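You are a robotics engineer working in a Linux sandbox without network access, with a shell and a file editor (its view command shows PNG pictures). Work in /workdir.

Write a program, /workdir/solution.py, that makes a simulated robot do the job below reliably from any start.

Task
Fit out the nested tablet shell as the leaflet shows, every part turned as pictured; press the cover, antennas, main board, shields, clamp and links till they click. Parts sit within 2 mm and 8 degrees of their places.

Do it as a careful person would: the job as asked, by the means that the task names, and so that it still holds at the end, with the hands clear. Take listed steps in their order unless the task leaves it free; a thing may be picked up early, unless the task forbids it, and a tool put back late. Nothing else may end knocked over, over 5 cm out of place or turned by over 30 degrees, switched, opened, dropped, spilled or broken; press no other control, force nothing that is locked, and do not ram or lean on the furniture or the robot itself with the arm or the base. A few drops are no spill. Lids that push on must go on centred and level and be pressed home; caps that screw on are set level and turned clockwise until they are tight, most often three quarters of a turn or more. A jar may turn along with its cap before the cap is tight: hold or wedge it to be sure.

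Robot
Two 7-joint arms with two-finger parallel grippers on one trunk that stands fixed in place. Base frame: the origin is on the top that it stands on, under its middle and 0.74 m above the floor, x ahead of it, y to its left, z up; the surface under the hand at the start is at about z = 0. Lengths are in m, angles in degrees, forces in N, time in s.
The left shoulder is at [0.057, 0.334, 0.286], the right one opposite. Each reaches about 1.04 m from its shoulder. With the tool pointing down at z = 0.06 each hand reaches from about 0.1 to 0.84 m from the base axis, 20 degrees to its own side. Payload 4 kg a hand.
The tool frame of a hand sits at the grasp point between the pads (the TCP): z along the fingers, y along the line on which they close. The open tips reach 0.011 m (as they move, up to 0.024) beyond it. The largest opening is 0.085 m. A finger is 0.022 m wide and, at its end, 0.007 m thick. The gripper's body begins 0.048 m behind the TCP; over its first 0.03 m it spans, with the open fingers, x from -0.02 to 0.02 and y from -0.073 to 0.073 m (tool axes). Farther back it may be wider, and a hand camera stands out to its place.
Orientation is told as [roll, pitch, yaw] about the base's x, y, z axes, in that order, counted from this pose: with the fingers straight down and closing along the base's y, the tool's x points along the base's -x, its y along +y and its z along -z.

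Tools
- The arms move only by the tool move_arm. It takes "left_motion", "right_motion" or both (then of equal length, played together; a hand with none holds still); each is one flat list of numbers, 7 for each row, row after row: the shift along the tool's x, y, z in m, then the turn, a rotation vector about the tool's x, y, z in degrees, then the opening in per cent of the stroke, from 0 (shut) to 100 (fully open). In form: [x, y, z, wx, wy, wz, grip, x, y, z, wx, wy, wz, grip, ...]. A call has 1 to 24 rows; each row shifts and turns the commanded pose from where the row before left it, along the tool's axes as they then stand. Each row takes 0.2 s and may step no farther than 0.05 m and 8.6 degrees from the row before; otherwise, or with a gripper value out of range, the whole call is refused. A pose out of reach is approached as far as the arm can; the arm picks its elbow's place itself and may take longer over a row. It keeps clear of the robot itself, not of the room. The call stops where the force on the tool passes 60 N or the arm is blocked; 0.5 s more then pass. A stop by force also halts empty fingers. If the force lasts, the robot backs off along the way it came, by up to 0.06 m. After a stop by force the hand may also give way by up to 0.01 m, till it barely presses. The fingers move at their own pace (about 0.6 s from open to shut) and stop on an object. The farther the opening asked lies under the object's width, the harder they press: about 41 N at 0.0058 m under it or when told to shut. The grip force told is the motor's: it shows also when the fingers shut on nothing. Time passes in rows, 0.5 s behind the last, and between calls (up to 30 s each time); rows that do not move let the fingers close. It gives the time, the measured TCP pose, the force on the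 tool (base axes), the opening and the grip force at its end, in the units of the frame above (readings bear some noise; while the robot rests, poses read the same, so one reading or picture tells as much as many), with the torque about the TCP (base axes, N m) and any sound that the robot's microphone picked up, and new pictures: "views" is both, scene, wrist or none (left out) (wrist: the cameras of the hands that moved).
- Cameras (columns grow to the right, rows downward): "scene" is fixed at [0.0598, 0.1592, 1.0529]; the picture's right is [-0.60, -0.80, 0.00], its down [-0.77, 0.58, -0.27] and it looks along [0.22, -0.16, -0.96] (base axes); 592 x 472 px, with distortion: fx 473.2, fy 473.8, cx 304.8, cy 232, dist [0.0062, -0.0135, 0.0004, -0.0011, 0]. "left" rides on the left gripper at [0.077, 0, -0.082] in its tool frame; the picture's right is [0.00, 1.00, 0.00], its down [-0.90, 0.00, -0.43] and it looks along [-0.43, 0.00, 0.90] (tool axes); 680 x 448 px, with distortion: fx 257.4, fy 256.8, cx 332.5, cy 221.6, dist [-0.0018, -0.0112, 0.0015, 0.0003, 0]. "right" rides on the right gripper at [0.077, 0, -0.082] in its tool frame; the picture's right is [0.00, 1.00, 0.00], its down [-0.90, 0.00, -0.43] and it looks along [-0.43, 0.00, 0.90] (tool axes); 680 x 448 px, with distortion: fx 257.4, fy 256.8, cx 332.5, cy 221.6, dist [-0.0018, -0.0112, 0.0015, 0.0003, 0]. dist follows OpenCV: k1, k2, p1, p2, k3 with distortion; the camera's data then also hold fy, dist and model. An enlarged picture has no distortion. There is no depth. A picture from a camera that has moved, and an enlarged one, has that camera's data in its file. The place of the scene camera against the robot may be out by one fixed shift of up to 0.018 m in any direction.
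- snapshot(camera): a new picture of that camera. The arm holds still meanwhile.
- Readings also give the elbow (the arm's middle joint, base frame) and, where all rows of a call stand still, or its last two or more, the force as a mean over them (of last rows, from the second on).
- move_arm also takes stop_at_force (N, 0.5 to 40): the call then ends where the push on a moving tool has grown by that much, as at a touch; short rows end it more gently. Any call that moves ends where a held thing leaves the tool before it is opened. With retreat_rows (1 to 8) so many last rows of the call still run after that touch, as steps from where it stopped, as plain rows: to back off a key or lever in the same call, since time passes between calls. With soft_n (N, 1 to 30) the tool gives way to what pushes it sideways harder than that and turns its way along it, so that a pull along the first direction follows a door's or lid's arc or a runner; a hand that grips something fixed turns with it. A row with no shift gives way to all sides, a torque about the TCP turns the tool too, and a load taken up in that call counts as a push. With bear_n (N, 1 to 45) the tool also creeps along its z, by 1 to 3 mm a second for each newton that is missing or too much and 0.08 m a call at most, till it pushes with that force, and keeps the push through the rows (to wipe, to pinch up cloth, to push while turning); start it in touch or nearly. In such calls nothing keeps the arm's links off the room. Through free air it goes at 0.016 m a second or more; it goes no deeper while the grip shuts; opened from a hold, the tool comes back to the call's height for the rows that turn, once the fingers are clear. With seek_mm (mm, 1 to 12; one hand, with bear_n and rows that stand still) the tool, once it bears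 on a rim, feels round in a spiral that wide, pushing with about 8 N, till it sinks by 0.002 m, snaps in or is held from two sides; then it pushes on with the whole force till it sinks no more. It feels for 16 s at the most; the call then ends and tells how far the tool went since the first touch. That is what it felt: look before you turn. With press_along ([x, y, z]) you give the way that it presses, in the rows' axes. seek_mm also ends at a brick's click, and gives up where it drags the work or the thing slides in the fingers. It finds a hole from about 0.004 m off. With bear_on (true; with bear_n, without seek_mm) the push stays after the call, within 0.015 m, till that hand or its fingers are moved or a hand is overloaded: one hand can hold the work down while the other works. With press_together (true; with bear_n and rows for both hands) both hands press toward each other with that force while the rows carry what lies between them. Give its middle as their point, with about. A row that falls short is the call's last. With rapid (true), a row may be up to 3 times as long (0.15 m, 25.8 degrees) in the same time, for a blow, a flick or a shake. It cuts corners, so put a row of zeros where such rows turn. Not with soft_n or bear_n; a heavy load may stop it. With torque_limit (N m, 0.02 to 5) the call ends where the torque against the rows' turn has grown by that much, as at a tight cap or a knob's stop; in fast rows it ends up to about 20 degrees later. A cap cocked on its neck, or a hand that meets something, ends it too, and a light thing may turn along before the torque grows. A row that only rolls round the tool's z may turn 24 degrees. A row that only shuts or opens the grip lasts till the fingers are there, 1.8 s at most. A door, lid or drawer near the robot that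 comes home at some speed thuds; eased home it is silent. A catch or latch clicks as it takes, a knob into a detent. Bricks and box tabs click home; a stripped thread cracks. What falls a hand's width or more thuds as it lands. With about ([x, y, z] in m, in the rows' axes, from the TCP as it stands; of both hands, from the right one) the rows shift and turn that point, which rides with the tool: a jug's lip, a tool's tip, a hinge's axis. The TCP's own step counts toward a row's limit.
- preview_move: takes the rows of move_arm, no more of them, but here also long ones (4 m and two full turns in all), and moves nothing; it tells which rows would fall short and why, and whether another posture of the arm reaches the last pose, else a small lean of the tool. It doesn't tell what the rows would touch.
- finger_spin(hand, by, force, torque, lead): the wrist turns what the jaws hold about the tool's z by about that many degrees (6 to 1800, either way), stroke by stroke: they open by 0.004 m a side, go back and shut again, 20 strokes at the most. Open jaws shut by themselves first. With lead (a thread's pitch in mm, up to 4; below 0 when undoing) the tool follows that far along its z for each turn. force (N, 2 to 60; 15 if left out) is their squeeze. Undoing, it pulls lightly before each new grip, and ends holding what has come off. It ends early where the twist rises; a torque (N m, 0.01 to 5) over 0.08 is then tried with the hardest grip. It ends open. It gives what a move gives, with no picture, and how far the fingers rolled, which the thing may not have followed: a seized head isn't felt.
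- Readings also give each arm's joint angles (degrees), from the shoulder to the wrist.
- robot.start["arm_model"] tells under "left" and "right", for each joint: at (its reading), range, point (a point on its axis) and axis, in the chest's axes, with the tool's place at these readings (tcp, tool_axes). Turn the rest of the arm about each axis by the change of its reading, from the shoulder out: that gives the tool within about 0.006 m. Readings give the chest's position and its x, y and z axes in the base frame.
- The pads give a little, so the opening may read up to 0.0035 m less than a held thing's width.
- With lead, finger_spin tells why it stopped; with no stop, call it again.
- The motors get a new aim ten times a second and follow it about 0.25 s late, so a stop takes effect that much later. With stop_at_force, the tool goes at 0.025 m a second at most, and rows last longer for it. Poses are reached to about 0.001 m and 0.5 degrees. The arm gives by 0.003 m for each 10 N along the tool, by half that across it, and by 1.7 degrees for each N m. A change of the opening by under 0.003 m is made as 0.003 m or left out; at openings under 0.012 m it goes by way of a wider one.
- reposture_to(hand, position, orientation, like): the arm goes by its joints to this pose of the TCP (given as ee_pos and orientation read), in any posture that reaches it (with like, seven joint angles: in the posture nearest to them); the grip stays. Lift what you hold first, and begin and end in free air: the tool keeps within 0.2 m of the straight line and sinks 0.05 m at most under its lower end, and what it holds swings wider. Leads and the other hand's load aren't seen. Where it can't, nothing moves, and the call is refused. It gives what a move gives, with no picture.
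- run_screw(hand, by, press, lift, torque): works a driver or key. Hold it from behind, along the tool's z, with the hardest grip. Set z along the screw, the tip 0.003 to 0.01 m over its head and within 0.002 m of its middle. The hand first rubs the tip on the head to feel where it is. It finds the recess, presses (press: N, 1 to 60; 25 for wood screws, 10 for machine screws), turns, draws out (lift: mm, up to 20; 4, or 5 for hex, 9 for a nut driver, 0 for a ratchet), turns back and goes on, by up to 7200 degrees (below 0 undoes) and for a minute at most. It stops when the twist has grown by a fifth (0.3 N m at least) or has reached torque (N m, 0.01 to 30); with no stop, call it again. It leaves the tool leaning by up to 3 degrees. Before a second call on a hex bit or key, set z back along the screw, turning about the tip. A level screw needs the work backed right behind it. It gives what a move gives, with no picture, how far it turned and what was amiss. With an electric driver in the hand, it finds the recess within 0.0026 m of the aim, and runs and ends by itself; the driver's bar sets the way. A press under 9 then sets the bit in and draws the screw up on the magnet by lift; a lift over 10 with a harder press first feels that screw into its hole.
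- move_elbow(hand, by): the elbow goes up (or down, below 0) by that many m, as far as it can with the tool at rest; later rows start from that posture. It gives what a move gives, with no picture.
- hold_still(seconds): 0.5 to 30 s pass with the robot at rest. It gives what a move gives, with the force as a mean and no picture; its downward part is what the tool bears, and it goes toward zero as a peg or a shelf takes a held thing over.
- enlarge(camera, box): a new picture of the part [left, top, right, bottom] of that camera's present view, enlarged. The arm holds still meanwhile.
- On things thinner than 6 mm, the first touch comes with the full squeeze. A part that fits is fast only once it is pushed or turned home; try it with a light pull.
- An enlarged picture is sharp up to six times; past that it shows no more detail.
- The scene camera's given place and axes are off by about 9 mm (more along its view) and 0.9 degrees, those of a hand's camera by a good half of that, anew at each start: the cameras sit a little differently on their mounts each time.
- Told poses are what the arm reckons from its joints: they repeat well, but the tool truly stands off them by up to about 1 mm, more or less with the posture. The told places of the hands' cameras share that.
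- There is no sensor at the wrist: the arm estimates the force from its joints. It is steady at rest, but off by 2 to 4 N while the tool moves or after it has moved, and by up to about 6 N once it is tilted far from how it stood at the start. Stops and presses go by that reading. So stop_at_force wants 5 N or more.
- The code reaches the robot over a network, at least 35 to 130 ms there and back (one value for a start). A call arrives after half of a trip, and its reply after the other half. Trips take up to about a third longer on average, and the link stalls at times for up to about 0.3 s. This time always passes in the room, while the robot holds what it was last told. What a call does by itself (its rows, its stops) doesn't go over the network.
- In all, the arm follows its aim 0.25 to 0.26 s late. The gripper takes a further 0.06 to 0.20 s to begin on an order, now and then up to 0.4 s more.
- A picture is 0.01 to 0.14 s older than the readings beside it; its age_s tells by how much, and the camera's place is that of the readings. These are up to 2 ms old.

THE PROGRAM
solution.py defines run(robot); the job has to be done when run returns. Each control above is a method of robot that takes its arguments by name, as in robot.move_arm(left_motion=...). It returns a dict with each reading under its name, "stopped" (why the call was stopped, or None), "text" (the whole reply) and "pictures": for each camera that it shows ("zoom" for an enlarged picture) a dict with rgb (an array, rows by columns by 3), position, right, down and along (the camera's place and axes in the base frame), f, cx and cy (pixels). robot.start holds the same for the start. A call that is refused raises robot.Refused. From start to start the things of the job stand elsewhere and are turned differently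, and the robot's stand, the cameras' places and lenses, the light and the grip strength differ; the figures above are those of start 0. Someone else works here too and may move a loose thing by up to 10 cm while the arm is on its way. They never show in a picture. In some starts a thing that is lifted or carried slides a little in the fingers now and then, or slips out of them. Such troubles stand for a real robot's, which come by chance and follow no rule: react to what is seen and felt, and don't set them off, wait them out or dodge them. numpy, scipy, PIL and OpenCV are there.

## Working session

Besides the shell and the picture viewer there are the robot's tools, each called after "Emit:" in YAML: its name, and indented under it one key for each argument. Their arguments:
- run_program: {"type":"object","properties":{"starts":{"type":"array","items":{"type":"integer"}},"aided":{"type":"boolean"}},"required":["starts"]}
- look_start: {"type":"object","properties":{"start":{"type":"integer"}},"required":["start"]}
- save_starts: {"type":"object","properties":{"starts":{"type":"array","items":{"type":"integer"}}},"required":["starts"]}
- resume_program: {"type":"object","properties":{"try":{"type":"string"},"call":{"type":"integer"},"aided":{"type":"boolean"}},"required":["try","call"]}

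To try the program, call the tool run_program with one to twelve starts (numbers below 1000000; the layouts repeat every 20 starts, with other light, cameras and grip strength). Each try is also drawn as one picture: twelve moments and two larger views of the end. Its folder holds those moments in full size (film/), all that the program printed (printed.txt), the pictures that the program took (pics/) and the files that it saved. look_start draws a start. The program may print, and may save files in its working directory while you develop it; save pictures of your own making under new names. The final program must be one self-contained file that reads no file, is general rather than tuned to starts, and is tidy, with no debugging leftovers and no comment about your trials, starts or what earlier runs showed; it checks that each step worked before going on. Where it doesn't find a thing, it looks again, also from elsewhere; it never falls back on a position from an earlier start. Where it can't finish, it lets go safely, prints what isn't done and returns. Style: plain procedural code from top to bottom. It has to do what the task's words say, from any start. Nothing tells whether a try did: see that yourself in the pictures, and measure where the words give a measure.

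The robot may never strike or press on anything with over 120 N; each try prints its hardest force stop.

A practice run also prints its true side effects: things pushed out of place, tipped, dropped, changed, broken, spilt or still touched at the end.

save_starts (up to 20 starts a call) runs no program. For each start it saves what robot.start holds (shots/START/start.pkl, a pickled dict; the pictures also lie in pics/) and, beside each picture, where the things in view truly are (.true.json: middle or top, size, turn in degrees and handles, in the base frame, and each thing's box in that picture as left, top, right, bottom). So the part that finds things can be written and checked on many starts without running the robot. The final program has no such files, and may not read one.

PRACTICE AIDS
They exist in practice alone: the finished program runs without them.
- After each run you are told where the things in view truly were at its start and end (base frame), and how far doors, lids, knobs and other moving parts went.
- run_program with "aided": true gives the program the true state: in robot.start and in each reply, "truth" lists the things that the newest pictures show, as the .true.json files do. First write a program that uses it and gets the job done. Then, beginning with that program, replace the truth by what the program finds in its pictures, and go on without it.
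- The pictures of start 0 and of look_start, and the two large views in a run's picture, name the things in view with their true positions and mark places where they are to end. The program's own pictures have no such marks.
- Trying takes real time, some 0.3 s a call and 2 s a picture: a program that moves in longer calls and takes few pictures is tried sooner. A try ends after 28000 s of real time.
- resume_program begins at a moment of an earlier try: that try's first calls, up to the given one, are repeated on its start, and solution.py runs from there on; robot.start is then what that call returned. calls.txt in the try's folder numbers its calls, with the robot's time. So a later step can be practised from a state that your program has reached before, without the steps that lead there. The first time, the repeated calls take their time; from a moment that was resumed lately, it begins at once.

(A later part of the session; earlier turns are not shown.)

```bash
cd /workdir && cat src/e_look.py src/f_handle.py
```

```text
# ---------------------------------------------------------------- looking for a part

LEAFLET_FOOT = 190.0
MAT_SQUARES = [(side * x, y) for side in (-1, 1) for x, y in ((225, -110), (400, -110), (400, 70), (225, 70))]
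BENCH_SQUARES = np.array([(x, y) for x in range(-400, 401, 200) for y in (-110, 80)])
# The levels at which a loose part may lie, and the colour round it there.
GROUNDS = ((STAND_LEVEL, MAT), (MAT_LEVEL, MAT), (TABLE_LEVEL, TABLE), (3.0, SHELL_GREY))


def overlook(hands, x, y, half, yaw):
    """A sharp picture, from as straight above as a hand gets, of a square of the bench; x, y and yaw are the shell's."""
    choices = [(hand, viewpoints(hand, outward(hand.shell, [x, y, 0]), yaw_of(hand.shell) + yaw, 1.9 * half, ahead=12))
               for hand in hands]
    choices = [(min(cost for cost, _ in options) + hand.parked, hand, options) for hand, options in choices if options]
    for _, hand, options in sorted(choices, key=lambda choice: choice[0]):
        try:
            take_turn(hand, hands)
            go_to_look(hand, options)
        except OutOfSight:
            continue
        square = [x, y, 0] + corners(half + 35, half + 35)
        return [(hand, close_view(hand, outward(hand.shell, square)), outward(hand.shell, [x, y, 0]), half)]
    return []


def survey(hands, squares, half, yaw):
    return [picture for x, y in squares for picture in overlook(hands, x, y, half, yaw)]


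def candidates(kind, pictures, grounds):
    """The likeliest frames of a part in these pictures, in the shell's frame, with their scores."""
    spots = [(score, frame, hand, view) for hand, view, middle, half in pictures for level, colour in grounds
             for score, frame in spot_parts(view, kind, level_frame(*middle + UP * (level - kind.skirt), 0), half + 20, colour, 3)
             if score > 0.2 and inward(hand.shell, frame.origin)[1] < LEAFLET_FOOT]
    found = []
    for score, frame, hand, view in sorted(spots, key=lambda spot: -spot[0])[:12 * len(grounds)]:
        for guess in either_way(kind, frame):
            frame, support = fit_part(view, kind, guess, 2.0, 7.0)
            flaws = colour_miss(view, kind, frame) + vagueness([view], kind, frame)
            found.append((1.5 * score + 0.7 * support - 2 * flaws, relative(hand.shell, frame)))
    return found


def overlap(kind, frame, other_kind, other_frame):
    """Whether, seen from above, the middle of one of two parts lies in the other."""
    return any(np.all(np.abs(inward(levelled(outer), inner.origin)[:2]) < np.array(size[:2]) / 2 + 3)
               for size, outer, inner in ((kind.size, frame, other_frame), (other_kind.size, other_frame, frame)))


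def find_mat(pictures, side):
    """The frame of the light blue mat on one side of the shell; of each spot the dullest picture counts, for the glare."""
    grid = plan_grid(330, 330, 2.0) + [side * 330, -20, MAT_LEVEL]
    layers = [sample(view, outward(hand.shell, grid)) for hand, view, _, _ in pictures]
    blue = np.min([np.where(inside, colours[..., 2], np.inf) for colours, inside in layers], axis=0)
    return spot_rectangle(np.where(blue < np.inf, blue, TABLE[2]), grid, MAT_HALF, {0: 1.0, 12: 0.0}, 1.0)[1]


def find_stands(job):
    """Looks over both mats and notes where the part for each seat lies; big parts come first, as small ones show in them."""
    pictures = survey(job.hands, MAT_SQUARES, 100, 0)
    job.mats = [find_mat(pictures, side) for side in (-1, 1)]
    found = [(score + kind.size[0] * kind.size[1] / 4000, kind, frame) for kind in dict.fromkeys(seat.kind for seat in SEATS)
             for score, frame in candidates(kind, pictures, GROUNDS[:1]) if score > 0.2]
    for _, kind, frame in sorted(found, key=lambda candidate: -candidate[0]):
        seats = [seat for seat in SEATS if seat.kind is kind and seat not in job.stands]
        if seats and not any(overlap(kind, frame, seat.kind, stand) for seat, stand in job.stands.items()):
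            job.stands[seats[0]] = frame


def depths_under(kind, place, relief):
    """How deep the points of a part's foot would lie in what is known to be at this frame of the shell."""
    return depth_in_ground(relief, place, plan_grid(kind.size[0] / 2 - 1, kind.size[1] / 2 - 1, 1.0))


def search(job, seat, last):
    """Where a part may be, in any posture: close to where it was last, farther round that, and then anywhere on the bench.
    A match counts less where something else is known to lie, and for each look that was taken there in vain."""
    rounds = [(BENCH_SQUARES, 100, 270), (BENCH_SQUARES + [60, -60], 100, 90), (BENCH_SQUARES - [60, -60], 100, 180)]
    if last is not None:
        rounds[:0] = [([last[:2]], 60, 0), (last[:2] + corners(70, 70)[:, :2], 70, 90)]
    twins, tried = [frame_of(other) for other in job.fitted if other.kind is seat.kind], []

    def near(frame, others):
        return sum(np.linalg.norm((frame.origin - other.origin)[:2]) < min(seat.kind.size[:2]) * 0.7 for other in others)

    for squares, half, yaw in rounds:
        pictures, found = survey(job.hands, squares, half, yaw), []
        for number, shape in enumerate(postures(seat.kind)):
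            for score, frame in candidates(shape, pictures, GROUNDS[min(number, 1):]):
                taken = np.median(depths_under(shape, frame, job.relief)) > min(3.5, 1 - frame.origin[2])
                found.append((score - 0.2 * number - 0.5 * taken - 0.3 * near(frame, tried), frame))
        earlier = len(tried)
        for score, frame in sorted(found, key=lambda candidate: -candidate[0]):
            if score > 0.35 and len(tried) - earlier <= min(len(squares), 3) and not near(frame, twins + tried[earlier:]):
                tried.append(frame)
                yield frame


# ---------------------------------------------------------------- measuring a part

def view_of(hand, kind, frame, margin):
    outline = corners(kind.size[0] / 2 + margin, kind.size[1] / 2 + margin, kind.size[2])
    return close_view(hand, outward(frame, outline))


def triangulate(views, kind, frames):
    """Slides a part's frame in each of two pictures along its line of sight, to where the two come nearest."""
    tops = np.array([outward(frame, UP * kind.size[2]) for frame in frames])
    sights = tops - [view.camera.origin for view in views]
    shares = np.linalg.lstsq(sights.T * [1, -1], tops[1] - tops[0], rcond=None)[0]
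    return [frame._replace(origin=frame.origin + share * sight) for frame, share, sight in zip(frames, shares, sights)]


def fit_in_both(views, kind, guesses, shift, angle, tilt=4.0):
    """How well two pictures bear out the part, and its frame in space."""
    frames = triangulate(views, kind, [fit_part(view, kind, guess, shift, angle)[0] for view, guess in zip(views, guesses)])
    frame = frames[0]._replace(origin=(frames[0].origin + frames[1].origin) / 2)
    offsets = [np.clip(frame.origin - seen.origin, -0.8, 0.8) for seen in frames]
    views = [SimpleNamespace(**{**vars(view), "camera": view.camera._replace(origin=view.camera.origin + offset)})
             for view, offset in zip(views, offsets)]
    for _ in range(2):
        frame, support = settle_on_edges(views, kind, frame, (2, 2, 2, tilt, tilt, 3))
    return support - 2 * max(min(colour_miss(view, kind, frame) for view in views) - 0.25, 0), frame


def fits_from(views, kind, frame, shift, angle):
    """A fit from this frame on, and further ones as long as it is promising and still tilts over."""
    for _ in range(5):
        before, (support, frame) = frame, fit_in_both(views, kind, [frame, frame], shift, angle)
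        yield support, frame
        if support < 0.42 or tilt_of(relative(before, frame)) < 1:
            break
        shift, angle = 2.0, 3.0


def plane_of_print(views, kind, guess):
    """The frame near a guess, at any height and tilt, on whose top two pictures show the same print."""
    def print_in(view, points):
        grey = np.log(sample(view, outward(top, points))[0].mean(-1) + 20)
        return cv2.GaussianBlur(grey, (0, 0), 1.5) - cv2.GaussianBlur(grey, (0, 0), 8)

    def by_cell(values):
        return cv2.resize(values, (9, 9), interpolation=cv2.INTER_AREA).reshape(81, -1)

    top = levelled(nudged(guess, [0, 0, kind.size[2], 0, 0, 0]))
    grid, eye = plan_grid(0.35 * kind.size[0], 0.35 * kind.size[1], 0.25), inward(top, views[0].camera.origin)
    rays, heights = (eye - grid) / eye[2], np.arange(-30, 30.1, 0.4)
    first, others = print_in(views[0], grid), (print_in(views[1], grid + height * rays) for height in heights)
    likeness = np.hstack([by_cell(first * other) / (by_cell(first ** 2 + other ** 2) + 1e-4) for other in others])
    tilts, levels = plan_grid(40, 40, 2.0).reshape(-1, 3), np.arange(-12, 12.1, 0.6)
    normals = small_turn(tilts)[..., 2]
    scores = sum(np.interp((np.outer(levels, normals[:, 2]) - normals @ point) / (normals @ ray), heights, row)
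                 for point, ray, row in zip(by_cell(grid), by_cell(rays), likeness))
    level, tilt = np.unravel_index(scores.argmax(), scores.shape)
    return nudged(nudged(top, [0, 0, levels[level], *tilts[tilt]]), [0, 0, -kind.size[2], 0, 0, 0])


def fits_near(views, kind, guess):
    """Fits of a part: first as it is thought to lie, then anywhere near there at any height, turn and tilt."""
    def spot(view, middle):
        return max((spot_parts(view, kind, middle, 16, colour, 1)[0] for colour in (MAT, TABLE, SHELL_GREY)),
                   key=lambda found: found[0])[1]

    yield from fits_from(views, kind, guess, 5.0, 9.0)
    if max(kind.size) > 50:
        for frame in either_way(kind, spot(views[0], plane_of_print(views, kind, guess))):
            yield from fits_from(views, kind, frame, 4.0, 7.0)
    spots = [spot(view, level_frame(*guess.origin, 0)) for view in views]
    top = np.mean([outward(frame, UP * kind.size[2]) for frame in triangulate(views, kind, spots)], axis=0)
    for tilt, count in ((0, 1), (12, 6), (26, 10), (40, 12)):
        for flat, direction in product(either_way(kind, spots[0]), np.arange(count) * 360 / count):
            axes = small_turn(turn("z", direction) @ [tilt, 0, 0]) @ flat.axes
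            yield from fits_from(views, kind, Frame(top - axes @ UP * kind.size[2], axes), 2.0, 6.0 + tilt / 5)


def on_stand(kind, place):
    return (abs(place.origin[2] + kind.skirt - STAND_LEVEL) < 1.8 and tilt_of(place) < 5
            and np.any(np.abs(place.origin[:2]) > NEST_HALF))


def implausibility(kind, place, relief):
    """What speaks against a part at this frame of the shell: it would be sunk into something, or hang in the air."""
    depths = depths_under(kind, place, relief)
    return 0.15 * max(np.percentile(depths, 80) - kind.skirt - 1.5, 0) + 0.04 * max(-depths.max() - 3, 0)


def recognise(views, kind, guess, shell, relief):
    """The first of a part's postures that two pictures bear out near the guess, and its frame there."""
    for shape in postures(kind):
        best = (0.67, None, None)
        for support, frame in fits_near(views, shape, guess):
            score, place = support - 2 * vagueness(views, shape, frame), relative(shell, frame)
            if shape is not kind:
                score -= implausibility(shape, place, relief) + on_stand(shape, place)
            elif support < 0.85 and not on_stand(kind, place):
                score -= implausibility(kind, place, relief)
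            best = max(best, (score, support, frame), key=lambda fit: fit[0])
            if best[0] > 0.85:
                break
        if best[1]:
            return shape, come_to_rest(views, shape, *best[1:])
    raise Missing(f"the {kind.name} is not there")


def come_to_rest(views, kind, support, frame):
    """The frame without the tilt and height that are only the pictures' error."""
    flat = level_frame(*(outward(frame, UP * kind.size[2]) - UP * kind.size[2]), yaw_of(frame))
    flat_support, flat = fit_in_both(views, kind, [flat, flat], 2.0, 4.0, tilt=0.0)
    if flat_support < support - 0.12 or tilt_of(frame) > 12:
        return frame
    levels = FLOOR + np.array([STAND_LEVEL - kind.skirt, MAT_LEVEL, TABLE_LEVEL])
    level = levels[np.abs(levels - flat.origin[2]).argmin()]
    return at_level(levelled(flat), level if abs(level - flat.origin[2]) < 1.8 else flat.origin[2])


def look_twice(hand, kind, guess, yaw):
    """Close pictures of a part from two sides."""
    options = viewpoints(hand, guess.origin, yaw, CLEAR_HEIGHT + max(kind.size) / 2)
    go_to_look(hand, options)
    first = view_of(hand, kind, guess, 16)

    def parallax(pose):
        sights = guess.origin - [first.camera.origin, outward(tool_frame(pose), hand.mount.origin)]
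        return np.linalg.norm(np.subtract(*(sights / sights[:, 2:])))

    go_to_look(hand, [(cost + abs(unwound(hand, pose).yaw - hand.pose.yaw) / 30 + 60 * max(0.38 - parallax(pose), 0), pose)
                      for cost, pose in options if parallax(pose) > 0.2])
    return [first, view_of(hand, kind, guess, 16)]


def examine(hand, kind, guess, yaw, relief):
    """A part's posture and its frame in the base."""
    return recognise(look_twice(hand, kind, guess, yaw), kind, guess, hand.shell, relief)


def confirm(hand, kind, frame):
    """Looks at the part once more from between the open fingers."""
    seen, support = fit_part(view_of(hand, kind, frame, 8), kind, frame, 2.5, 2.0)
    if support < 0.4:
        raise Missing(f"the {kind.name} is no longer there")
    return seen._replace(origin=(seen.origin + frame.origin) / 2)


def sight_shell(hand):
    """The shell's frame as the camera finds it from here, which takes out the arm's error in this posture."""
    view = close_view(hand, outward(hand.shell, corners(125, 78)))
    numbers, rays = find_bosses(view, hand.shell, 3.0)

    def misses(change):
        found = boss_misses(view.camera, nudged(hand.shell, change), numbers, rays).ravel() / 0.06
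        return np.concatenate([found, change / [1, 1, 0.4, 0.08, 0.08, 0.2]])

    if len(numbers) < 2:
        return hand.shell
    return nudged(hand.shell, least_squares(misses, np.zeros(6), loss="soft_l1", f_scale=2.0).x)

# ---------------------------------------------------------------- taking, setting down and pressing

CARRY_LEVEL, RIBBON_CARRY_LEVEL = 34.0, 95.0
HARDEST_PRESS = 53.0


def holds(hand, grip):
    return hand.squeeze > 5 and grip.width - 3.6 < hand.gap < grip.width + 1.5


def carrying(hand, kind, frame, grip):
    """The pose that holds a part over this frame, just high enough to clear everything on the bench."""
    level = RIBBON_CARRY_LEVEL if kind.ribbon else CARRY_LEVEL
    return gripping(hand, at_level(frame, level + frame.origin[2] - lowest_level(frame, kind.size)), grip)


def poised(hand, frame, grip, distance):
    return gripping(hand, nudged(frame, [0, 0, distance, 0, 0, 0]), grip)


def held_frame(hand, grip):
    return compose(hand.tool, relative(tool_frame(gripping(hand, ORIGIN, grip)), ORIGIN))


def take(hand, kind, frame, grip):
    """Grips a part and lifts it; gives the grip as it came out."""
    hand.opening = grip.width + PLAY
    travel(hand, poised(hand, frame, grip, 12))
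    frame = confirm(hand, kind, frame)
    go(hand, poised(hand, frame, grip, 7), step=4, across=0.6, upward=0.8)
    move(hand, poised(hand, frame, grip, -0.2), step=2)
    miss = (hand.tool.origin - gripping(hand, frame, grip).position) @ frame.axes @ turn("z", grip.yaw)
    if miss[2] > 2.2:
        raise Trouble(f"the fingers do not get down beside the {kind.name}")
    grip = grip._replace(tips=grip.tips + turn("z", grip.yaw) @ (miss * [1, 0, 1]))
    set_opening(hand, grip.width - 5)
    if not holds(hand, grip):
        raise Trouble(f"the fingers did not close on the {kind.name}")
    go(hand, carrying(hand, kind, frame, grip), step=6)
    if tilt_of(frame) > 1:
        go(hand, carrying(hand, kind, levelled(frame), grip), step=6)
    return grip


def check_hold(hand, kind, grip):
    """The grip as the camera sees it. The fingers keep a part centred and square, but it may slide along them;
    one that seems to have come toward the camera may as well have sunk, which does no harm."""
    view = view_of(hand, kind, held_frame(hand, grip), 6)
    along = turn("z", grip.yaw)[:, 0]
    shifts = np.arange(-5, 5.1, 0.25)
    supports = [edge_support(view, kind, held_frame(hand, grip._replace(tips=grip.tips + along * shift))) for shift in shifts]
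    best = np.argmax(supports - 0.1 * (np.abs(shifts) > 0.8))
    if not holds(hand, grip) or supports[best] < 0.25:
        raise Trouble(f"the {kind.name} has slipped in the fingers")
    return grip._replace(tips=grip.tips + along * (shifts[best] if shifts[best] < -1.6 else min(shifts[best] / 2, 0.5)))


def set_down(hand, kind, goal, grip):
    """Carries the held part to a frame of the shell, lowers it till it or the fingers touch, and lets go."""
    frame = compose(hand.shell, goal)
    go(hand, carrying(hand, kind, frame, grip), step=18)
    go(hand, gripping(hand, at_level(frame, FLOOR + 12), grip), step=6)
    grip = check_hold(hand, kind, grip)
    frame = at_level(levelled(compose(sight_shell(hand), goal)), frame.origin[2] + grip.drop)
    pose = gripping(hand, frame, grip)
    for height in (3.5, 5.5, 5.5):
        go(hand, raised(pose, height), step=3, across=0.3, upward=0.8)
        move(hand, raised(pose, -1.5), step=1.2)
        miss = hand.tool.origin - pose.position
        if miss[2] < 0.7 or np.abs(miss[:2]).max() < 0.55:
            break
    move(hand, at_height(pose, hand.tool.origin[2]))
    set_opening(hand, grip.width + PLAY)
    go(hand, raised(pose, 22), step=6)


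def let_go(hand):
    """Lowers whatever the fingers still hold onto what lies below, opens them and rises."""
    if hand.squeeze > 5 and hand.gap > 2:
        move(hand, at_height(hand.pose, tip_reach(hand, hand.gap)), step=3, stop_at_force=6)
        set_opening(hand, min(hand.gap + PLAY, STROKE))
    move(hand, at_height(hand.pose, max(hand.pose.position[2], CLEAR_HEIGHT)), step=8)


def bear_down(hand, touch, depths):
    """Pushes straight down, ever harder, till something clicks; gives how far over this pose the fingers stop."""
    at_rest, slack = hand.force, np.zeros(3)
    for depth in depths:
        stopped = move(hand, touch._replace(position=touch.position - UP * depth + slack), step=1.5)
        if hand.clicked or stopped or np.linalg.norm(hand.force) > HARDEST_PRESS:
            break
        slack += (hand.force - at_rest) * [0.2, 0.2, 0]
    proud = hand.tool.origin[2] - touch.position[2]
    move(hand, raised(touch, 1), step=4)
    move(hand, raised(touch, 22), step=5)
    return proud


def touches(hands, point, yaw):
    """The hands and poses that put shut fingertips on a point of the shell's frame, along this yaw; easiest first.
    A leaning hand touches with the low edge of its tips, so it may as well stand crosswise."""
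    options = []
    for hand, lean, turned in product(hands, (0, -12, -20, -28), (0, 90, 180, 270)):
        tip = [FINGER_WIDTH / 2 * -np.sign(lean), 0, tip_reach(hand, 0)]
        pose = Pose(outward(hand.shell, point), yaw_of(hand.shell) + yaw + turned, lean)
        pose = pose._replace(position=outward(tool_frame(pose), np.negative(tip)))
        if within_reach(hand, pose) and (turned % 180 == 0 or lean <= -20):
            swing = abs(unwound(hand, pose).yaw - hand.pose.yaw)
            options.append((hand.parked - lean / 6 + across_body(hand, pose) / 10 + swing / 400, hand, pose))
    return [option[1:] for option in sorted(options, key=lambda option: option[0])]


def hover(hands, point, yaw):
    """Brings shut fingertips just over a point of the shell's frame; gives the hand and the pose at which they touch it."""
    for hand, touch in touches(hands, point, yaw):
        take_turn(hand, hands)
        if can_follow(hand, [touch]):
            hand.opening = 0.0
            travel(hand, raised(touch, 12))
            go(hand, raised(touch, 4), step=4, across=0.7, upward=0.5)
            return hand, touch
    raise Trouble("no hand gets there")


def press(hands, seat):
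    """Presses on a part with shut fingers, till it clicks if it is to; tells whether it went home."""
    length, width, height = seat.kind.size
    spot = [seat.x + (seat.press or 0), np.clip(seat.y, -61, 61), seat.level + height]
    hand, touch = hover(hands, spot, 0 if length >= width else 90)
    if seat.press is None:
        return bear_down(hand, touch, [2.5]) < 1.0
    return bear_down(hand, touch, [4, 7, 10, 13, *range(16, 36, 2)]) < 0.4 or any(each.clicked for each in hands)


def drag(hands, kind, frame, goal, relief):
    """Slides a part from one frame of the shell to another with the shut fingertips: under a light push on its top
    or, on the table, which holds it faster than they do, from behind."""
    behind = on_table(kind, frame) and spot_behind(kind, frame, goal, relief)
    spot = behind or spot_on_top(kind, frame, relief)
    hand, touch = hover(hands, spot.origin, yaw_of(spot))
    for depth in range(2, 10):
        move(hand, raised(touch, -depth), step=2)
        if hand.tool.origin[2] > hand.pose.position[2] + 1.4:
            break
    middle, angle = outward(hand.shell, frame.origin), turn_from(kind, frame, goal)
    shift = (outward(hand.shell, goal.origin) - middle) * [1, 1, 0]
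    if behind:
        move(hand, at_height(hand.pose, hand.tool.origin[2] - 0.2))
        shift *= 1 + 3 / np.linalg.norm(shift)
    end = middle + turn("z", angle) @ (hand.pose.position - middle) + shift
    move(hand, hand.pose._replace(position=end, yaw=hand.pose.yaw + angle), step=2, stop_at_force=12)
    move(hand, raised(hand.pose, 24), step=5)


def stand_up(hands, shape, place):
    """Stands a part that lies upside down on its side; gives a level frame under it, with x the way its top faces."""
    hand, start = turner(hands, shape, place)
    if not hand:
        raise Trouble(f"no hand can turn the {shape.name} over")
    grip = take(hand, shape, start, turning_grip(shape))
    goal = stood_up(shape, start, grip)
    pose = gripping(hand, goal, grip)
    go(hand, raised(pose, 20), step=6)
    move(hand, pose, step=2)
    set_opening(hand, grip.width + PLAY)
    go(hand, raised(pose, 25), step=6)
    middle = outward(goal, UP * shape.size[2] / 2)
    return relative(hand.shell, level_frame(*middle[:2], start.origin[2], yaw_of(start)))


def turn_over(hands, shape, place):
    """Stands a tumbled part on its side, unless it stands so, and tips it over with shut fingertips that rise as they push."""
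    if shape.size[0] > shape.size[2]:
        place = stand_up(hands, shape, place)
    thickness, height = sorted(shape.size[::2])
    hand, touch = hover(hands, outward(place, [thickness / 2 + 5 + FINGER_WIDTH / 2, 0, height - 6.7]), yaw_of(place))
    move(hand, touch, step=2)
    move(hand, touch._replace(position=touch.position + compose(hand.shell, place).axes @ [-22, 0, 9.6]), step=2)
    move(hand, raised(hand.pose, 24), step=5)
    return place
```

```bash
cd /workdir && cat src/g_run.py; cat devlib.py
```

```text
# ---------------------------------------------------------------- the job

TRIES = 30


def misplacement(kind, frame, goal):
    """How far the worst corner of a part lies from where it belongs, seen from above."""
    error = level_frame(*inward(goal, frame.origin)[:2], 0, turn_from(kind, goal, frame))
    outline = corners(kind.size[0] / 2, kind.size[1] / 2)
    return np.abs(outward(error, outline) - outline).max()


def choose_carry(job, seat, place):
    """The cheapest carry that an arm can follow, if any; its hand has the bench to itself afterwards."""
    for carry in plan(job, seat, place)[:12]:
        hand = carry.hand
        take_turn(hand, job.hands)
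        start, goal = (gripping(hand, compose(hand.shell, end), carry.grip) for end in (carry.start, carry.goal))
        if can_follow(hand, [start, raised(start, 20), raised(goal, 20), goal]):
            return carry
    return None


def look_at(job, seat, place):
    """Examines a part, if it can with the hand that will take it; gives that hand, its posture and its frame in the shell."""
    kind = seat.kind
    lookers = [(hand, hand.pose.yaw) for hand in sorted(job.hands, key=lambda hand: hand.parked)]
    carry = misplacement(kind, place, frame_of(seat)) > 4 and choose_carry(job, seat, place)
    if carry:
        lookers.insert(0, (carry.hand, yaw_of(compose(carry.hand.shell, carry.start)) + carry.grip.yaw))
    for hand, yaw in lookers:
        try:
            take_turn(hand, job.hands)
            shape, frame = examine(hand, kind, compose(hand.shell, place), yaw, job.relief)
        except OutOfSight:
            continue
        place = relative(hand.shell, frame)
        if any(twin.kind is kind and misplacement(kind, place, frame_of(twin)) < 2.5 and place.origin[2] < twin.level + 2.5
               for twin in job.fitted):
            raise Missing(f"that {kind.name} is the one that is fitted already")
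        if on_stand(shape, place):
            note_stand(job, seat, place)
        return hand, *(side_up(job, shape, place) if kind is KEYS else (shape, place))
    raise Missing(f"no camera gets over the {kind.name}")


def side_up(job, shape, place):
    """The posture and frame of the keys, which look alike from above and below. They tumble about their long side,
    so they are upside down if they point the other way than they should after all the turns that the hands gave them."""
    along = yaw_of(place) + 90 * (shape is not KEYS)
    swing = 0 if job.heading is None else wrap(along - job.heading)
    if shape is KEYS and abs(swing) < 110:
        job.heading = along
        return shape, place
    job.heading = along + 180 * (abs(swing) > 90)
    return (postures(KEYS)[1], nudged(place, [0, 0, 0, 0, 0, 90])) if shape is KEYS else (shape, place)


def note_stand(job, seat, place):
    """Notes the stand that a part lies on; whatever else was taken to lie there lies elsewhere."""
    former = job.stands.pop(seat, None)
    for other, stand in list(job.stands.items()):
        if other not in job.fitted and overlap(seat.kind, place, other.kind, stand):
            del job.stands[other]
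            if other.kind is seat.kind and former:
                job.stands[other] = former
    job.stands[seat] = place
    job.relief = bench_relief(job, seat)


def carry_on(job, seat, looker, carry):
    """Carries a part that has just been examined; gives the frame at which it was let go."""
    hand, start = carry.hand, compose(carry.hand.shell, carry.start)
    job.failed.append(carry)
    if hand is not looker:
        guess = nudged(start, carry.kind.slant)
        shape, seen = examine(hand, seat.kind, guess, yaw_of(start) + carry.grip.yaw, job.relief)
        if shape is not seat.kind or misplacement(shape, seen, guess) > 6:
            raise Trouble(f"the two cameras disagree on the {shape.name}")
        start = compose(aligned(shape, seen, guess), relative(guess, start))
    grip = take(hand, carry.kind, start, carry.grip)
    job.failed.clear()
    try:
        set_down(hand, carry.kind, carry.goal, grip)
    finally:
        if job.heading is not None:
            job.heading += hand.pose.yaw - yaw_of(start) - grip.yaw
    return carry.goal


def in_seat(hand, seat, place):
    """Whether a part that the hand has just looked at lies in its seat."""
    if misplacement(seat.kind, place, frame_of(seat)) > 4:
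        return False
    return misplacement(seat.kind, relative(sight_shell(hand), compose(hand.shell, place)), frame_of(seat)) < 1.6


def bring_nearer(job, seat, hand, place):
    """Slides a part into a seat that is close by, or carries it, or else makes room for the fingers; gives its new frame."""
    kind, goal = seat.kind, frame_of(seat)
    if misplacement(kind, place, goal) < 9 and job.attempts["slide"] < 2:
        job.attempts["slide"] += 1
    elif carry := len(job.failed) < 3 and choose_carry(job, seat, place):
        goal = carry_on(job, seat, hand, carry)
        job.attempts.clear()
        return goal
    else:
        goal = roomier_place(job, seat, place)
        job.slides.append(goal)
        job.failed.clear()
    drag(job.hands, kind, place, goal, job.relief)
    return goal


def advance(job, seat, hand, shape, place):
    """Takes the next step with a part that the hand has just examined; gives where it lies then, or None once it is home."""
    if shape is not seat.kind:
        bay = turning_seat(job, shape)
        if misplacement(shape, place, frame_of(bay)) > 4:
            place = bring_nearer(job, bay, hand, place)
        if misplacement(shape, place, frame_of(bay)) > 4:
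            return place
        return turn_over(job.hands, shape, aligned(shape, levelled(place), frame_of(bay)))
    if in_seat(hand, seat, place) and job.attempts["press"] <= job.attempts["slide"]:
        job.attempts["press"] += 1
        return None if press(job.hands, seat) else frame_of(seat)
    return bring_nearer(job, seat, hand, place)


def fit_one(job, seat, place):
    """Finds a part, from this place on, brings it into its seat and presses it home, trying anew after each mishap.
    Tells whether all went smoothly."""
    places = search(job, seat, place and place.origin)
    job.relief, job.failed, job.slides, job.attempts, job.heading = bench_relief(job, seat), [], [], Counter(), None
    for hand in job.hands:
        hand.clicked = False
    smooth = True
    for _ in range(TRIES):
        try:
            place = place or next(places, None)
            if place is None:
                break
            place = advance(job, seat, *look_at(job, seat, place))
            if place is None:
                job.fitted.append(seat)
                return smooth
            places = search(job, seat, place.origin)
        except Missing as trouble:
            print(f"{trouble}; looking elsewhere")
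            place, smooth, job.heading = None, False, None if smooth else job.heading
        except Trouble as trouble:
            print(f"{trouble}; trying again")
            hand = min(job.hands, key=lambda each: each.parked)
            place, places, smooth = None, search(job, seat, inward(hand.shell, hand.tool.origin)), False
            let_go(hand)
    raise Trouble(f"the {seat.kind.name} could not be fitted")


def lies_on(upper, lower):
    apart = np.abs([upper.x - lower.x, upper.y - lower.y])
    return upper.level > lower.level and np.all(2 * apart < np.add(upper.kind.size, lower.kind.size)[:2])


def recheck(job):
    """Makes sure that the earlier parts which merely lie in their brackets, with nothing on them, are still there."""
    for seat in job.fitted[:-1]:
        if seat.press is None and not any(lies_on(other, seat) for other in job.fitted):
            job.fitted.remove(seat)
            fit_one(job, seat, frame_of(seat))


def run(robot):
    hands = [make_hand(robot, name) for name in ("left", "right")]
    job = SimpleNamespace(hands=hands, mats=[], stands={}, fitted=[],
                          relief=None, failed=[], slides=[], attempts=Counter(), heading=None)
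    try:
        find_shell(hands)
        find_stands(job)
        for seat in SEATS:
            if not fit_one(job, seat, job.stands.get(seat)) or seat is SEATS[-1]:
                recheck(job)
        print("All parts are fitted.")
    except (Trouble, robot.Refused) as trouble:
        print(f"Stopped: {trouble}. Not done:", ", ".join(seat.kind.name for seat in SEATS if seat not in job.fitted))
    for hand in sorted(hands, key=lambda each: each.parked):
        try:
            let_go(hand)
            park(hand)
        except (Trouble, robot.Refused) as trouble:
            print(f"The {hand.name} hand stays where it is: {trouble}")

import pickle,time,os,traceback,builtins
cv2.setNumThreads(1)
LOG=open('log.txt','w',buffering=1); JL=open('joints.txt','w',buffering=1)
def print(*a): builtins.print(*a,file=LOG)
np.set_printoptions(precision=2,suppress=True,linewidth=200)
KN={'kitted charging board':CHARGING_BOARD,'vibration motor':MOTOR,'headphone jack':JACK,'volume key block':KEYS,'rear camera':REAR_CAMERA,'front camera':FRONT_CAMERA,'battery cell':CELL,'speaker box':SPEAKER,'port cover':COVER,'ribbon clamp':CLAMP,'main board':MAIN_BOARD,'large shield':LARGE_SHIELD,'small shield':SMALL_SHIELD,'antenna':ANTENNA,'battery link':LINK}
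def plain(o):
    if isinstance(o,Frame): return ('#F',tuple(o))
    if isinstance(o,Pose): return ('#P',tuple(o))
    if isinstance(o,SimpleNamespace): return ('#N',{k:plain(v) for k,v in vars(o).items() if k!='robot'})
    return o
def unplain(o):
    if isinstance(o,tuple) and len(o)==2 and isinstance(o[0],str) and o[0][0]=='#':
        return Frame(*o[1]) if o[0]=='#F' else Pose(*o[1]) if o[0]=='#P' else SimpleNamespace(**{k:unplain(v) for k,v in o[1].items()})
    return o
CALLS=[0]; ROBOT=[None]; T0=time.time()
def save_job(job,name):
    pickle.dump(dict(calls=CALLS[0],hands=[plain(h) for h in job.hands],fitted=[SEATS.index(s) for s in job.fitted],
        mats=[tuple(m) for m in job.mats],stands={SEATS.index(s):tuple(f) for s,f in job.stands.items()}),open(name,'wb')); print('STATE',name,'after call',CALLS[0],'real %.0fs cpu %.0fs'%(time.time()-T0,time.process_time()))
def load_job(robot,name):
    d=pickle.load(open(name,'rb')); hands=[unplain(h) for h in d['hands']]; CALLS[0]=d['calls']
    for h in hands: h.robot=robot
    return SimpleNamespace(hands=hands,fitted=[SEATS[n] for n in d['fitted']],failed=[],mats=[Frame(*m) for m in d.get('mats',[])],stands={SEATS[n]:Frame(*f) for n,f in d.get('stands',{}).items()})
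class Spy:
    def __init__(s,robot): s.r=robot; s.start=robot.start; s.Refused=robot.Refused; s.last=None; s.truth=None; ROBOT[0]=s; s.joints={}
    def __getattr__(s,n):
        f=getattr(s.r,n)
        def g(**k):
            CALLS[0]+=1
            try: r=f(**k)
            except s.Refused as e: print('   ## REFUSED',CALLS[0],n,e); raise
            if n in('reposture_to','move_elbow'): print('   elbow',n,k['hand'],s.joints.get(k['hand']),'->',r[k['hand']+'_joint angles'],'t=%.0f'%r['time'],r['stopped'] or '')
            s.last=r
            s.joints.update({h:r[h+'_joint angles'] for h in ('left','right') if h+'_joint angles' in r})
            for h in ('left','right'):
                if n=='move_arm' and h+'_motion' in k: builtins.print(CALLS[0],h,*r[h+'_ee_pos'],*r[h+'_orientation'],*r[h+'_joint angles'],*r[h+'_elbow'],file=JL)
            if r.get('truth'): s.truth=r['truth']
            extra=[l for l in r['text'].split('\n') if ('out of reach' in l or not l.startswith(('left','right','time','chest','stops so far'))) and l.strip()] if n in('move_arm','hold_still') else []
            if n=='preview_move' and 'fall short' in r['text']: extra=[r['text'][r['text'].find('(row'):][:70]]
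            if extra or r.get('stopped'): print('   ##',CALLS[0],n,'t=%.0f'%r.get('time',0),extra)
            return r
        return g
def overlay(v,kind,F,col=(255,0,255)):
    im=v.image.copy()
    p,n,d=edges_of(kind); eye=inward(F,v.camera.origin)
    p=p-np.outer(d*(np.sum((eye-p)*n,-1)>0),UP)
    for q in project(v,outward(F,p)): cv2.circle(im,(int(round(q[0]*8)),int(round(q[1]*8))),8,col,-1,cv2.LINE_AA,3)
    return im
NF=[0]; KEEP=[]
def record(tag,kind,views,F,**more):
    n=NF[0]; NF[0]+=1
    truth=[t for t in ROBOT[0].truth or [] if t['name'] in KN and KN[t['name']].name==kind.name]
    pickle.dump(dict(tag=tag,kind=kind.name,views=[plain(v) for v in views],F=tuple(F),truth=truth,**more),open('rec%03d.pkl'%n,'wb'))
    ims=[overlay(v,kind,F) for v in views]; ims=[cv2.resize(i,(i.shape[1]*400//i.shape[0],400)) for i in ims]
    cv2.imwrite('rec%03d.jpg'%n,np.hstack(ims)[...,::-1])
    return n,truth
_cv=close_view
def close_view(hand,points):
    KEEP.append(_cv(hand,points)); del KEEP[:-2]; return KEEP[-1]
_fib=fit_in_both; TRIED=[]
def fit_in_both(*a,**k):
    r=_fib(*a,**k)
    if not k: TRIED.append(r)
    return r
_rg=recognise
def recognise(views,kind,guess,shell,relief):
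    del TRIED[:]; r=None
    try: r=_rg(views,kind,guess,shell,relief); return r
    finally:
        shape,F=r or (kind,max(TRIED,key=lambda t:t[0])[1]); s=max(TRIED,key=lambda t:t[0]-0.2*np.linalg.norm(t[1].origin-F.origin))[0]
        n,truth=record('exam',shape,views,F,guess=tuple(guess),shell=tuple(shell)); P=relative(shell,F)
        mid=outward(F,UP*shape.size[2]/2); t=min(truth,key=lambda t:np.linalg.norm(np.array(t['centre'])*1000-mid),default=None)
        print('   exam#%d %s sup %.2f/%d'%(n,min(JOB[0].hands,key=lambda h:h.parked).name[0],s,len(TRIED)),'NONE' if not r else '' if shape is kind else 'DOWN' if shape.size[0]>shape.size[2] else 'SIDE',P.origin[:2].round(1),'z %.1f yaw %.0f tilt %.1f'%(F.origin[2],yaw_of(P),tilt_of(F)),'moved %.1f'%np.linalg.norm((F.origin-guess.origin)[:2]),
              *(['| true',(np.array(t['centre'])*1000-mid).round(1),'tilt',t['tilt'],'yaw',t['yaw']] if t else []))
_to=turn_over
def turn_over(hands,shape,place):
    print('  TURN'); r=_to(hands,shape,place); return r
_su=stand_up
def stand_up(hands,shape,place):
    r=_su(hands,shape,place); h=min(hands,key=lambda h:h.parked); v=view_of(h,shape,compose(h.shell,r),14)
    n,truth=record('stood',shape,[v],compose(h.shell,r)); print('   stood#%d'%n,[(inward(compose(h.shell,r),np.array(t['centre'])*1000).round(1),t['tilt']) for t in truth]); return r
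_co=confirm
def confirm(hand,kind,frame):
    try: r=_co(hand,kind,frame); return r
    finally:
        F,s=fit_part(KEEP[-1],kind,frame,2.5,2.0); n,_=record('conf',kind,KEEP[-1:],F); print('   conf#%d sup %.2f'%(n,s),relative(frame,F).origin[:2])
_go=go
def go(hand,goal,step=35.0,**k):
    c=CALLS[0]; _go(hand,goal,step,**k)
    if k: print('   nudged %d'%(CALLS[0]-c),hand.tool.origin-goal.position,'F',hand.force)
_mv=move
def move(hand,goal,step=35.0,**o):
    r=_mv(hand,goal,step,**o)
    if step<=2: print('   push',hand.tool.origin-goal.position,'F',hand.force)
    return r
_so=set_opening
def set_opening(hand,o):
    _so(hand,o); print('   open %.1f gap %.1f sq %.1f'%(o,hand.gap,hand.squeeze),'F',hand.force,'t=%.1f'%ROBOT[0].last['time'])
_fb=find_bosses
def find_bosses(view,shell,search):
    r=_fb(view,shell,search)
    if search<10: BOS[:]=list(r[0])
    return r
BOS=[]
_ss=sight_shell
def sight_shell(hand):
    S=_ss(hand); here=inward(hand.shell,hand.tool.origin)*[1,1,0]
    print('   shell',len(BOS),inward(hand.shell,outward(S,here))-here,'%.2f'%yaw_of(relative(hand.shell,S))); LASTSHELL[:]=[S]; return S
LASTSHELL=[]
_take=take
def take(hand,kind,frame,g):
    print('  carry',hand.name,'grip',g.yaw,g.lean,g.tips,'drop %.1f'%g.drop,*(['SLANT %.0f'%np.linalg.norm(kind.slant[3:])] if any(kind.slant) else []),'d %.0f'%np.linalg.norm(wrist_from_shoulder(hand,gripping(hand,frame,g))))
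    return _take(hand,kind,frame,g)
DROPS={}; STEP=[0]
_sd=set_down
def set_down(hand,kind,goal,grip):
    if not any(np.allclose(goal.origin,frame_of(s).origin) and s.kind.name==kind.name for s in SEATS): print('  REST',goal.origin,'%.0f'%yaw_of(goal))
    if DROPS.get(STEP[0]):
        yaw0=hand.pose.yaw; share=DROPS[STEP[0]].pop(0); end=unwound(hand,carrying(hand,kind,compose(hand.shell,goal),grip))
        frames=path(hand,hand.pose,end,18,7.5); k=int(share*len(frames)); tail=frames[max(k-8,0):k+3]
        if k>8: send(hand,frames[:k-8])
        rows=rows_along(hand.aim,tail,hand.opening); hand.opening=grip.width+3
        for n in range(min(k,8),len(tail)): rows[7*n+6]=100*hand.opening/STROKE
        take_reading(hand,hand.robot.move_arm(**{hand.name+'_motion':rows},views='none'))
        hand.aim,hand.pose=hand.tool,unwound(hand,pose_of(hand.tool)); hand.squeeze=0
        print('   turned by %.0f'%(hand.pose.yaw-yaw0)); raise Trouble('DEV DROP at %.2f'%share)
    return _sd(hand,kind,goal,grip)
_ch=check_hold
def check_hold(hand,kind,grip):
    F=held_frame(hand,grip)
    try: r=_ch(hand,kind,grip)
    finally: n,_=record('hold',kind,KEEP[-1:],held_frame(hand,grip),grip=tuple(grip))
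    v=KEEP[-1]; al=turn('z',grip.yaw)[:,0]; s,d=max((edge_support(v,kind,held_frame(hand,grip._replace(tips=grip.tips+al*x))),x) for x in np.arange(-5,5.1,0.25))
    print('  SLID' if abs(d)>1.3 or s<0.45 else '   hold',n,d,'sup0 %.2f sup %.2f'%(edge_support(v,kind,held_frame(hand,grip)),s),'gap %.1f'%hand.gap); return r
_is=in_seat
def in_seat(hand,seat,place):
    del LASTSHELL[:]; r=_is(hand,seat,place); frame=compose(hand.shell,place)
    if LASTSHELL: e=relative(frame_of(seat),relative(LASTSHELL[0],frame)); print('  INSEAT' if r else '  OFFSEAT',e.origin,'%.1f'%yaw_of(e),'tilt %.1f'%tilt_of(e))
    return r
_pr=press
def press(hands,seat):
    r=_pr(hands,seat); print('  HOME' if r else '  NOT HOME'); return r
def show_truth(robot,kind,shell):
    for t in robot.truth or []:
        if KN.get(t['name']) is kind: print('   TRUTH',t['name'],inward(shell,np.array(t['centre'])*1000)[:2],t['yaw'],'tilt',t['tilt'],t['foot_top_z'])
_fo=fit_one; UPTO=[19]
ONLY=set(); FLIP=set(); RE=[False]; NORE=[False]
def fit_one(job,seat,place):
    n=SEATS.index(seat); JOB[:]=[job]
    if RE[0]: print('  RECHECK',n)
    else:
        save_job(job,'j%02d.pkl'%n); STEP[0]=n
        if n>=UPTO[0]: raise Trouble('dev stop')
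        if ONLY and n not in ONLY: return True
        print('=====',n,seat.kind.name)
    try:
        if n in FLIP and not RE[0]:
            job.relief,job.failed,job.slides,job.attempts,job.heading=bench_relief(job,seat),[],[],Counter(),None
            hand,_,place=look_at(job,seat,place); shape=postures(seat.kind)[1]; ts=turning_seat(job,shape)
            if seat.kind.size[0]>seat.kind.size[1]: place=nudged(place,[0,0,0,0,0,90])
            carry=choose_carry(job,ts,place); carry=carry._replace(start=carry.start)
            start=compose(carry.hand.shell,carry.start); set_down(carry.hand,shape,carry.goal,take(carry.hand,shape,start,carry.grip))
            place=turn_over(job.hands,shape,carry.goal); print('  PREFLIPPED')
        return _fo(job,seat,place) or NORE[0]
    except Trouble as e:
        if not GO_ON: raise
        print('  GAVE UP',e); job.fitted.append(seat); return True
    finally: show_truth(ROBOT[0],seat.kind,job.hands[0].shell)
_re=recheck
def recheck(job):
    RE[0]=True
    try: _re(job)
    finally: RE[0]=False
_dr=drag
def drag(hands,kind,frame,goal,relief):
    print('  DRAG',(goal.origin-frame.origin)[:2].round(0),'%.0f'%wrap(yaw_of(goal)-yaw_of(frame),kind.period or 1)); _dr(hands,kind,frame,goal,relief)
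_ho=hover
def hover(hands,point,yaw):
    h,t=_ho(hands,point,yaw); print('   hover',h.name,'lean',t.lean); return h,t
_sup=side_up
def side_up(job,shape,place):
    h=job.heading; r=_sup(job,shape,place)
    if h is not None and (shape is not KEYS or abs(wrap(yaw_of(place)-h))>10): print('  KEYS expect %.0f see %.0f'%(wrap(h),yaw_of(place)),'FLIPPED' if r[0] is not shape else '')
    return r
JOB=[]; GO_ON=False
_run=run
def dev_run(robot,state=None,upto=19,drop=0.0,tries=8,go_on=False,skip=(),norecheck=False,flip=(),lost=None,often=(),only=(),twice=()):
    global TRIES,GO_ON
    robot=Spy(robot); UPTO[0]=upto; TRIES=tries; GO_ON=go_on; NORE[0]=norecheck; FLIP.update(flip); ONLY.update(only)
    rng=np.random.default_rng(int(abs(sum(robot.start['left_ee_pos']))*1e4)+upto)
    for n in range(19):
        if rng.random()<(0.9 if n in often else drop) and n not in skip: DROPS[n]=list(rng.uniform(0.05,0.98,1+(n in twice))**1.3)
    try:
        if state:
            job=load_job(robot,'/workdir/runs/'+state)
            if not job.stands: find_stands(job)
            if lost:
                for h in job.hands:
                    take_reading(h,robot.start); h.aim=h.tool; h.pose=unwound(h,pose_of(h.tool)); h.parked=h.tool.origin[2]>440
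                let_go(min(job.hands,key=lambda h:h.parked)); fit_one(job,SEATS[len(job.fitted)],level_frame(*lost))
            for seat in SEATS[len(job.fitted):]:
                try:
                    if not fit_one(job,seat,job.stands.get(seat)) or seat is SEATS[-1]: recheck(job)
                except Trouble as e: print('Stopped',e); break
        else: _run(robot)
        if JOB and len(JOB[0].fitted)==19:
            for h,v,_,_ in overlook(JOB[0].hands,0,0,125,0)[:1]: cv2.imwrite('end.jpg',close_view(h,outward(h.shell,corners(125,80))).image[...,::-1])
        print('END real %.0fs'%(time.time()-T0))
    except Exception: print('CRASH',traceback.format_exc())
_ov=overlook; NO=[0]
def overlook(hands,x,y,half,yaw):
    r=_ov(hands,x,y,half,yaw)
    if r:
        pickle.dump(dict(pics=[(plain(h),plain(v),m,hf) for h,v,m,hf in r],truth=ROBOT[0].truth,step=STEP[0]),open('over%02d.pkl'%NO[0],'wb'))
        print('   over#%d'%NO[0],r[0][0].name,'at %.0f %.0f'%(x,y),'z %.0f'%r[0][0].pose.position[2]); NO[0]+=1
    return r
_ac=adjust_camera
def adjust_camera(hand,sightings):
    m=_ac(hand,sightings); print('   calib',hand.name,len(sightings),len(sightings[-1][1]),'yaw %.0f z %.0f miss %.3f'%(hand.pose.yaw,hand.pose.position[2],m),hand.shell.origin[:2],'%.2f'%yaw_of(hand.shell)); return m
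_cf=can_follow
def can_follow(hand,poses):
    r=_cf(hand,poses)
    if not r and all(within_reach(hand,p) for p in poses):
        f=lambda p:'(%s yaw %.0f lean %.0f d %.0f az %.0f)'%(p.position.round(),unwound(hand,p).yaw,p.lean,np.linalg.norm(wrist_from_shoulder(hand,p)),bearing(hand,p))
        print('   CANNOT',hand.name,'J',ROBOT[0].joints.get(hand.name),'->',f(poses[0]),'..',f(poses[-1]))
    return r
```

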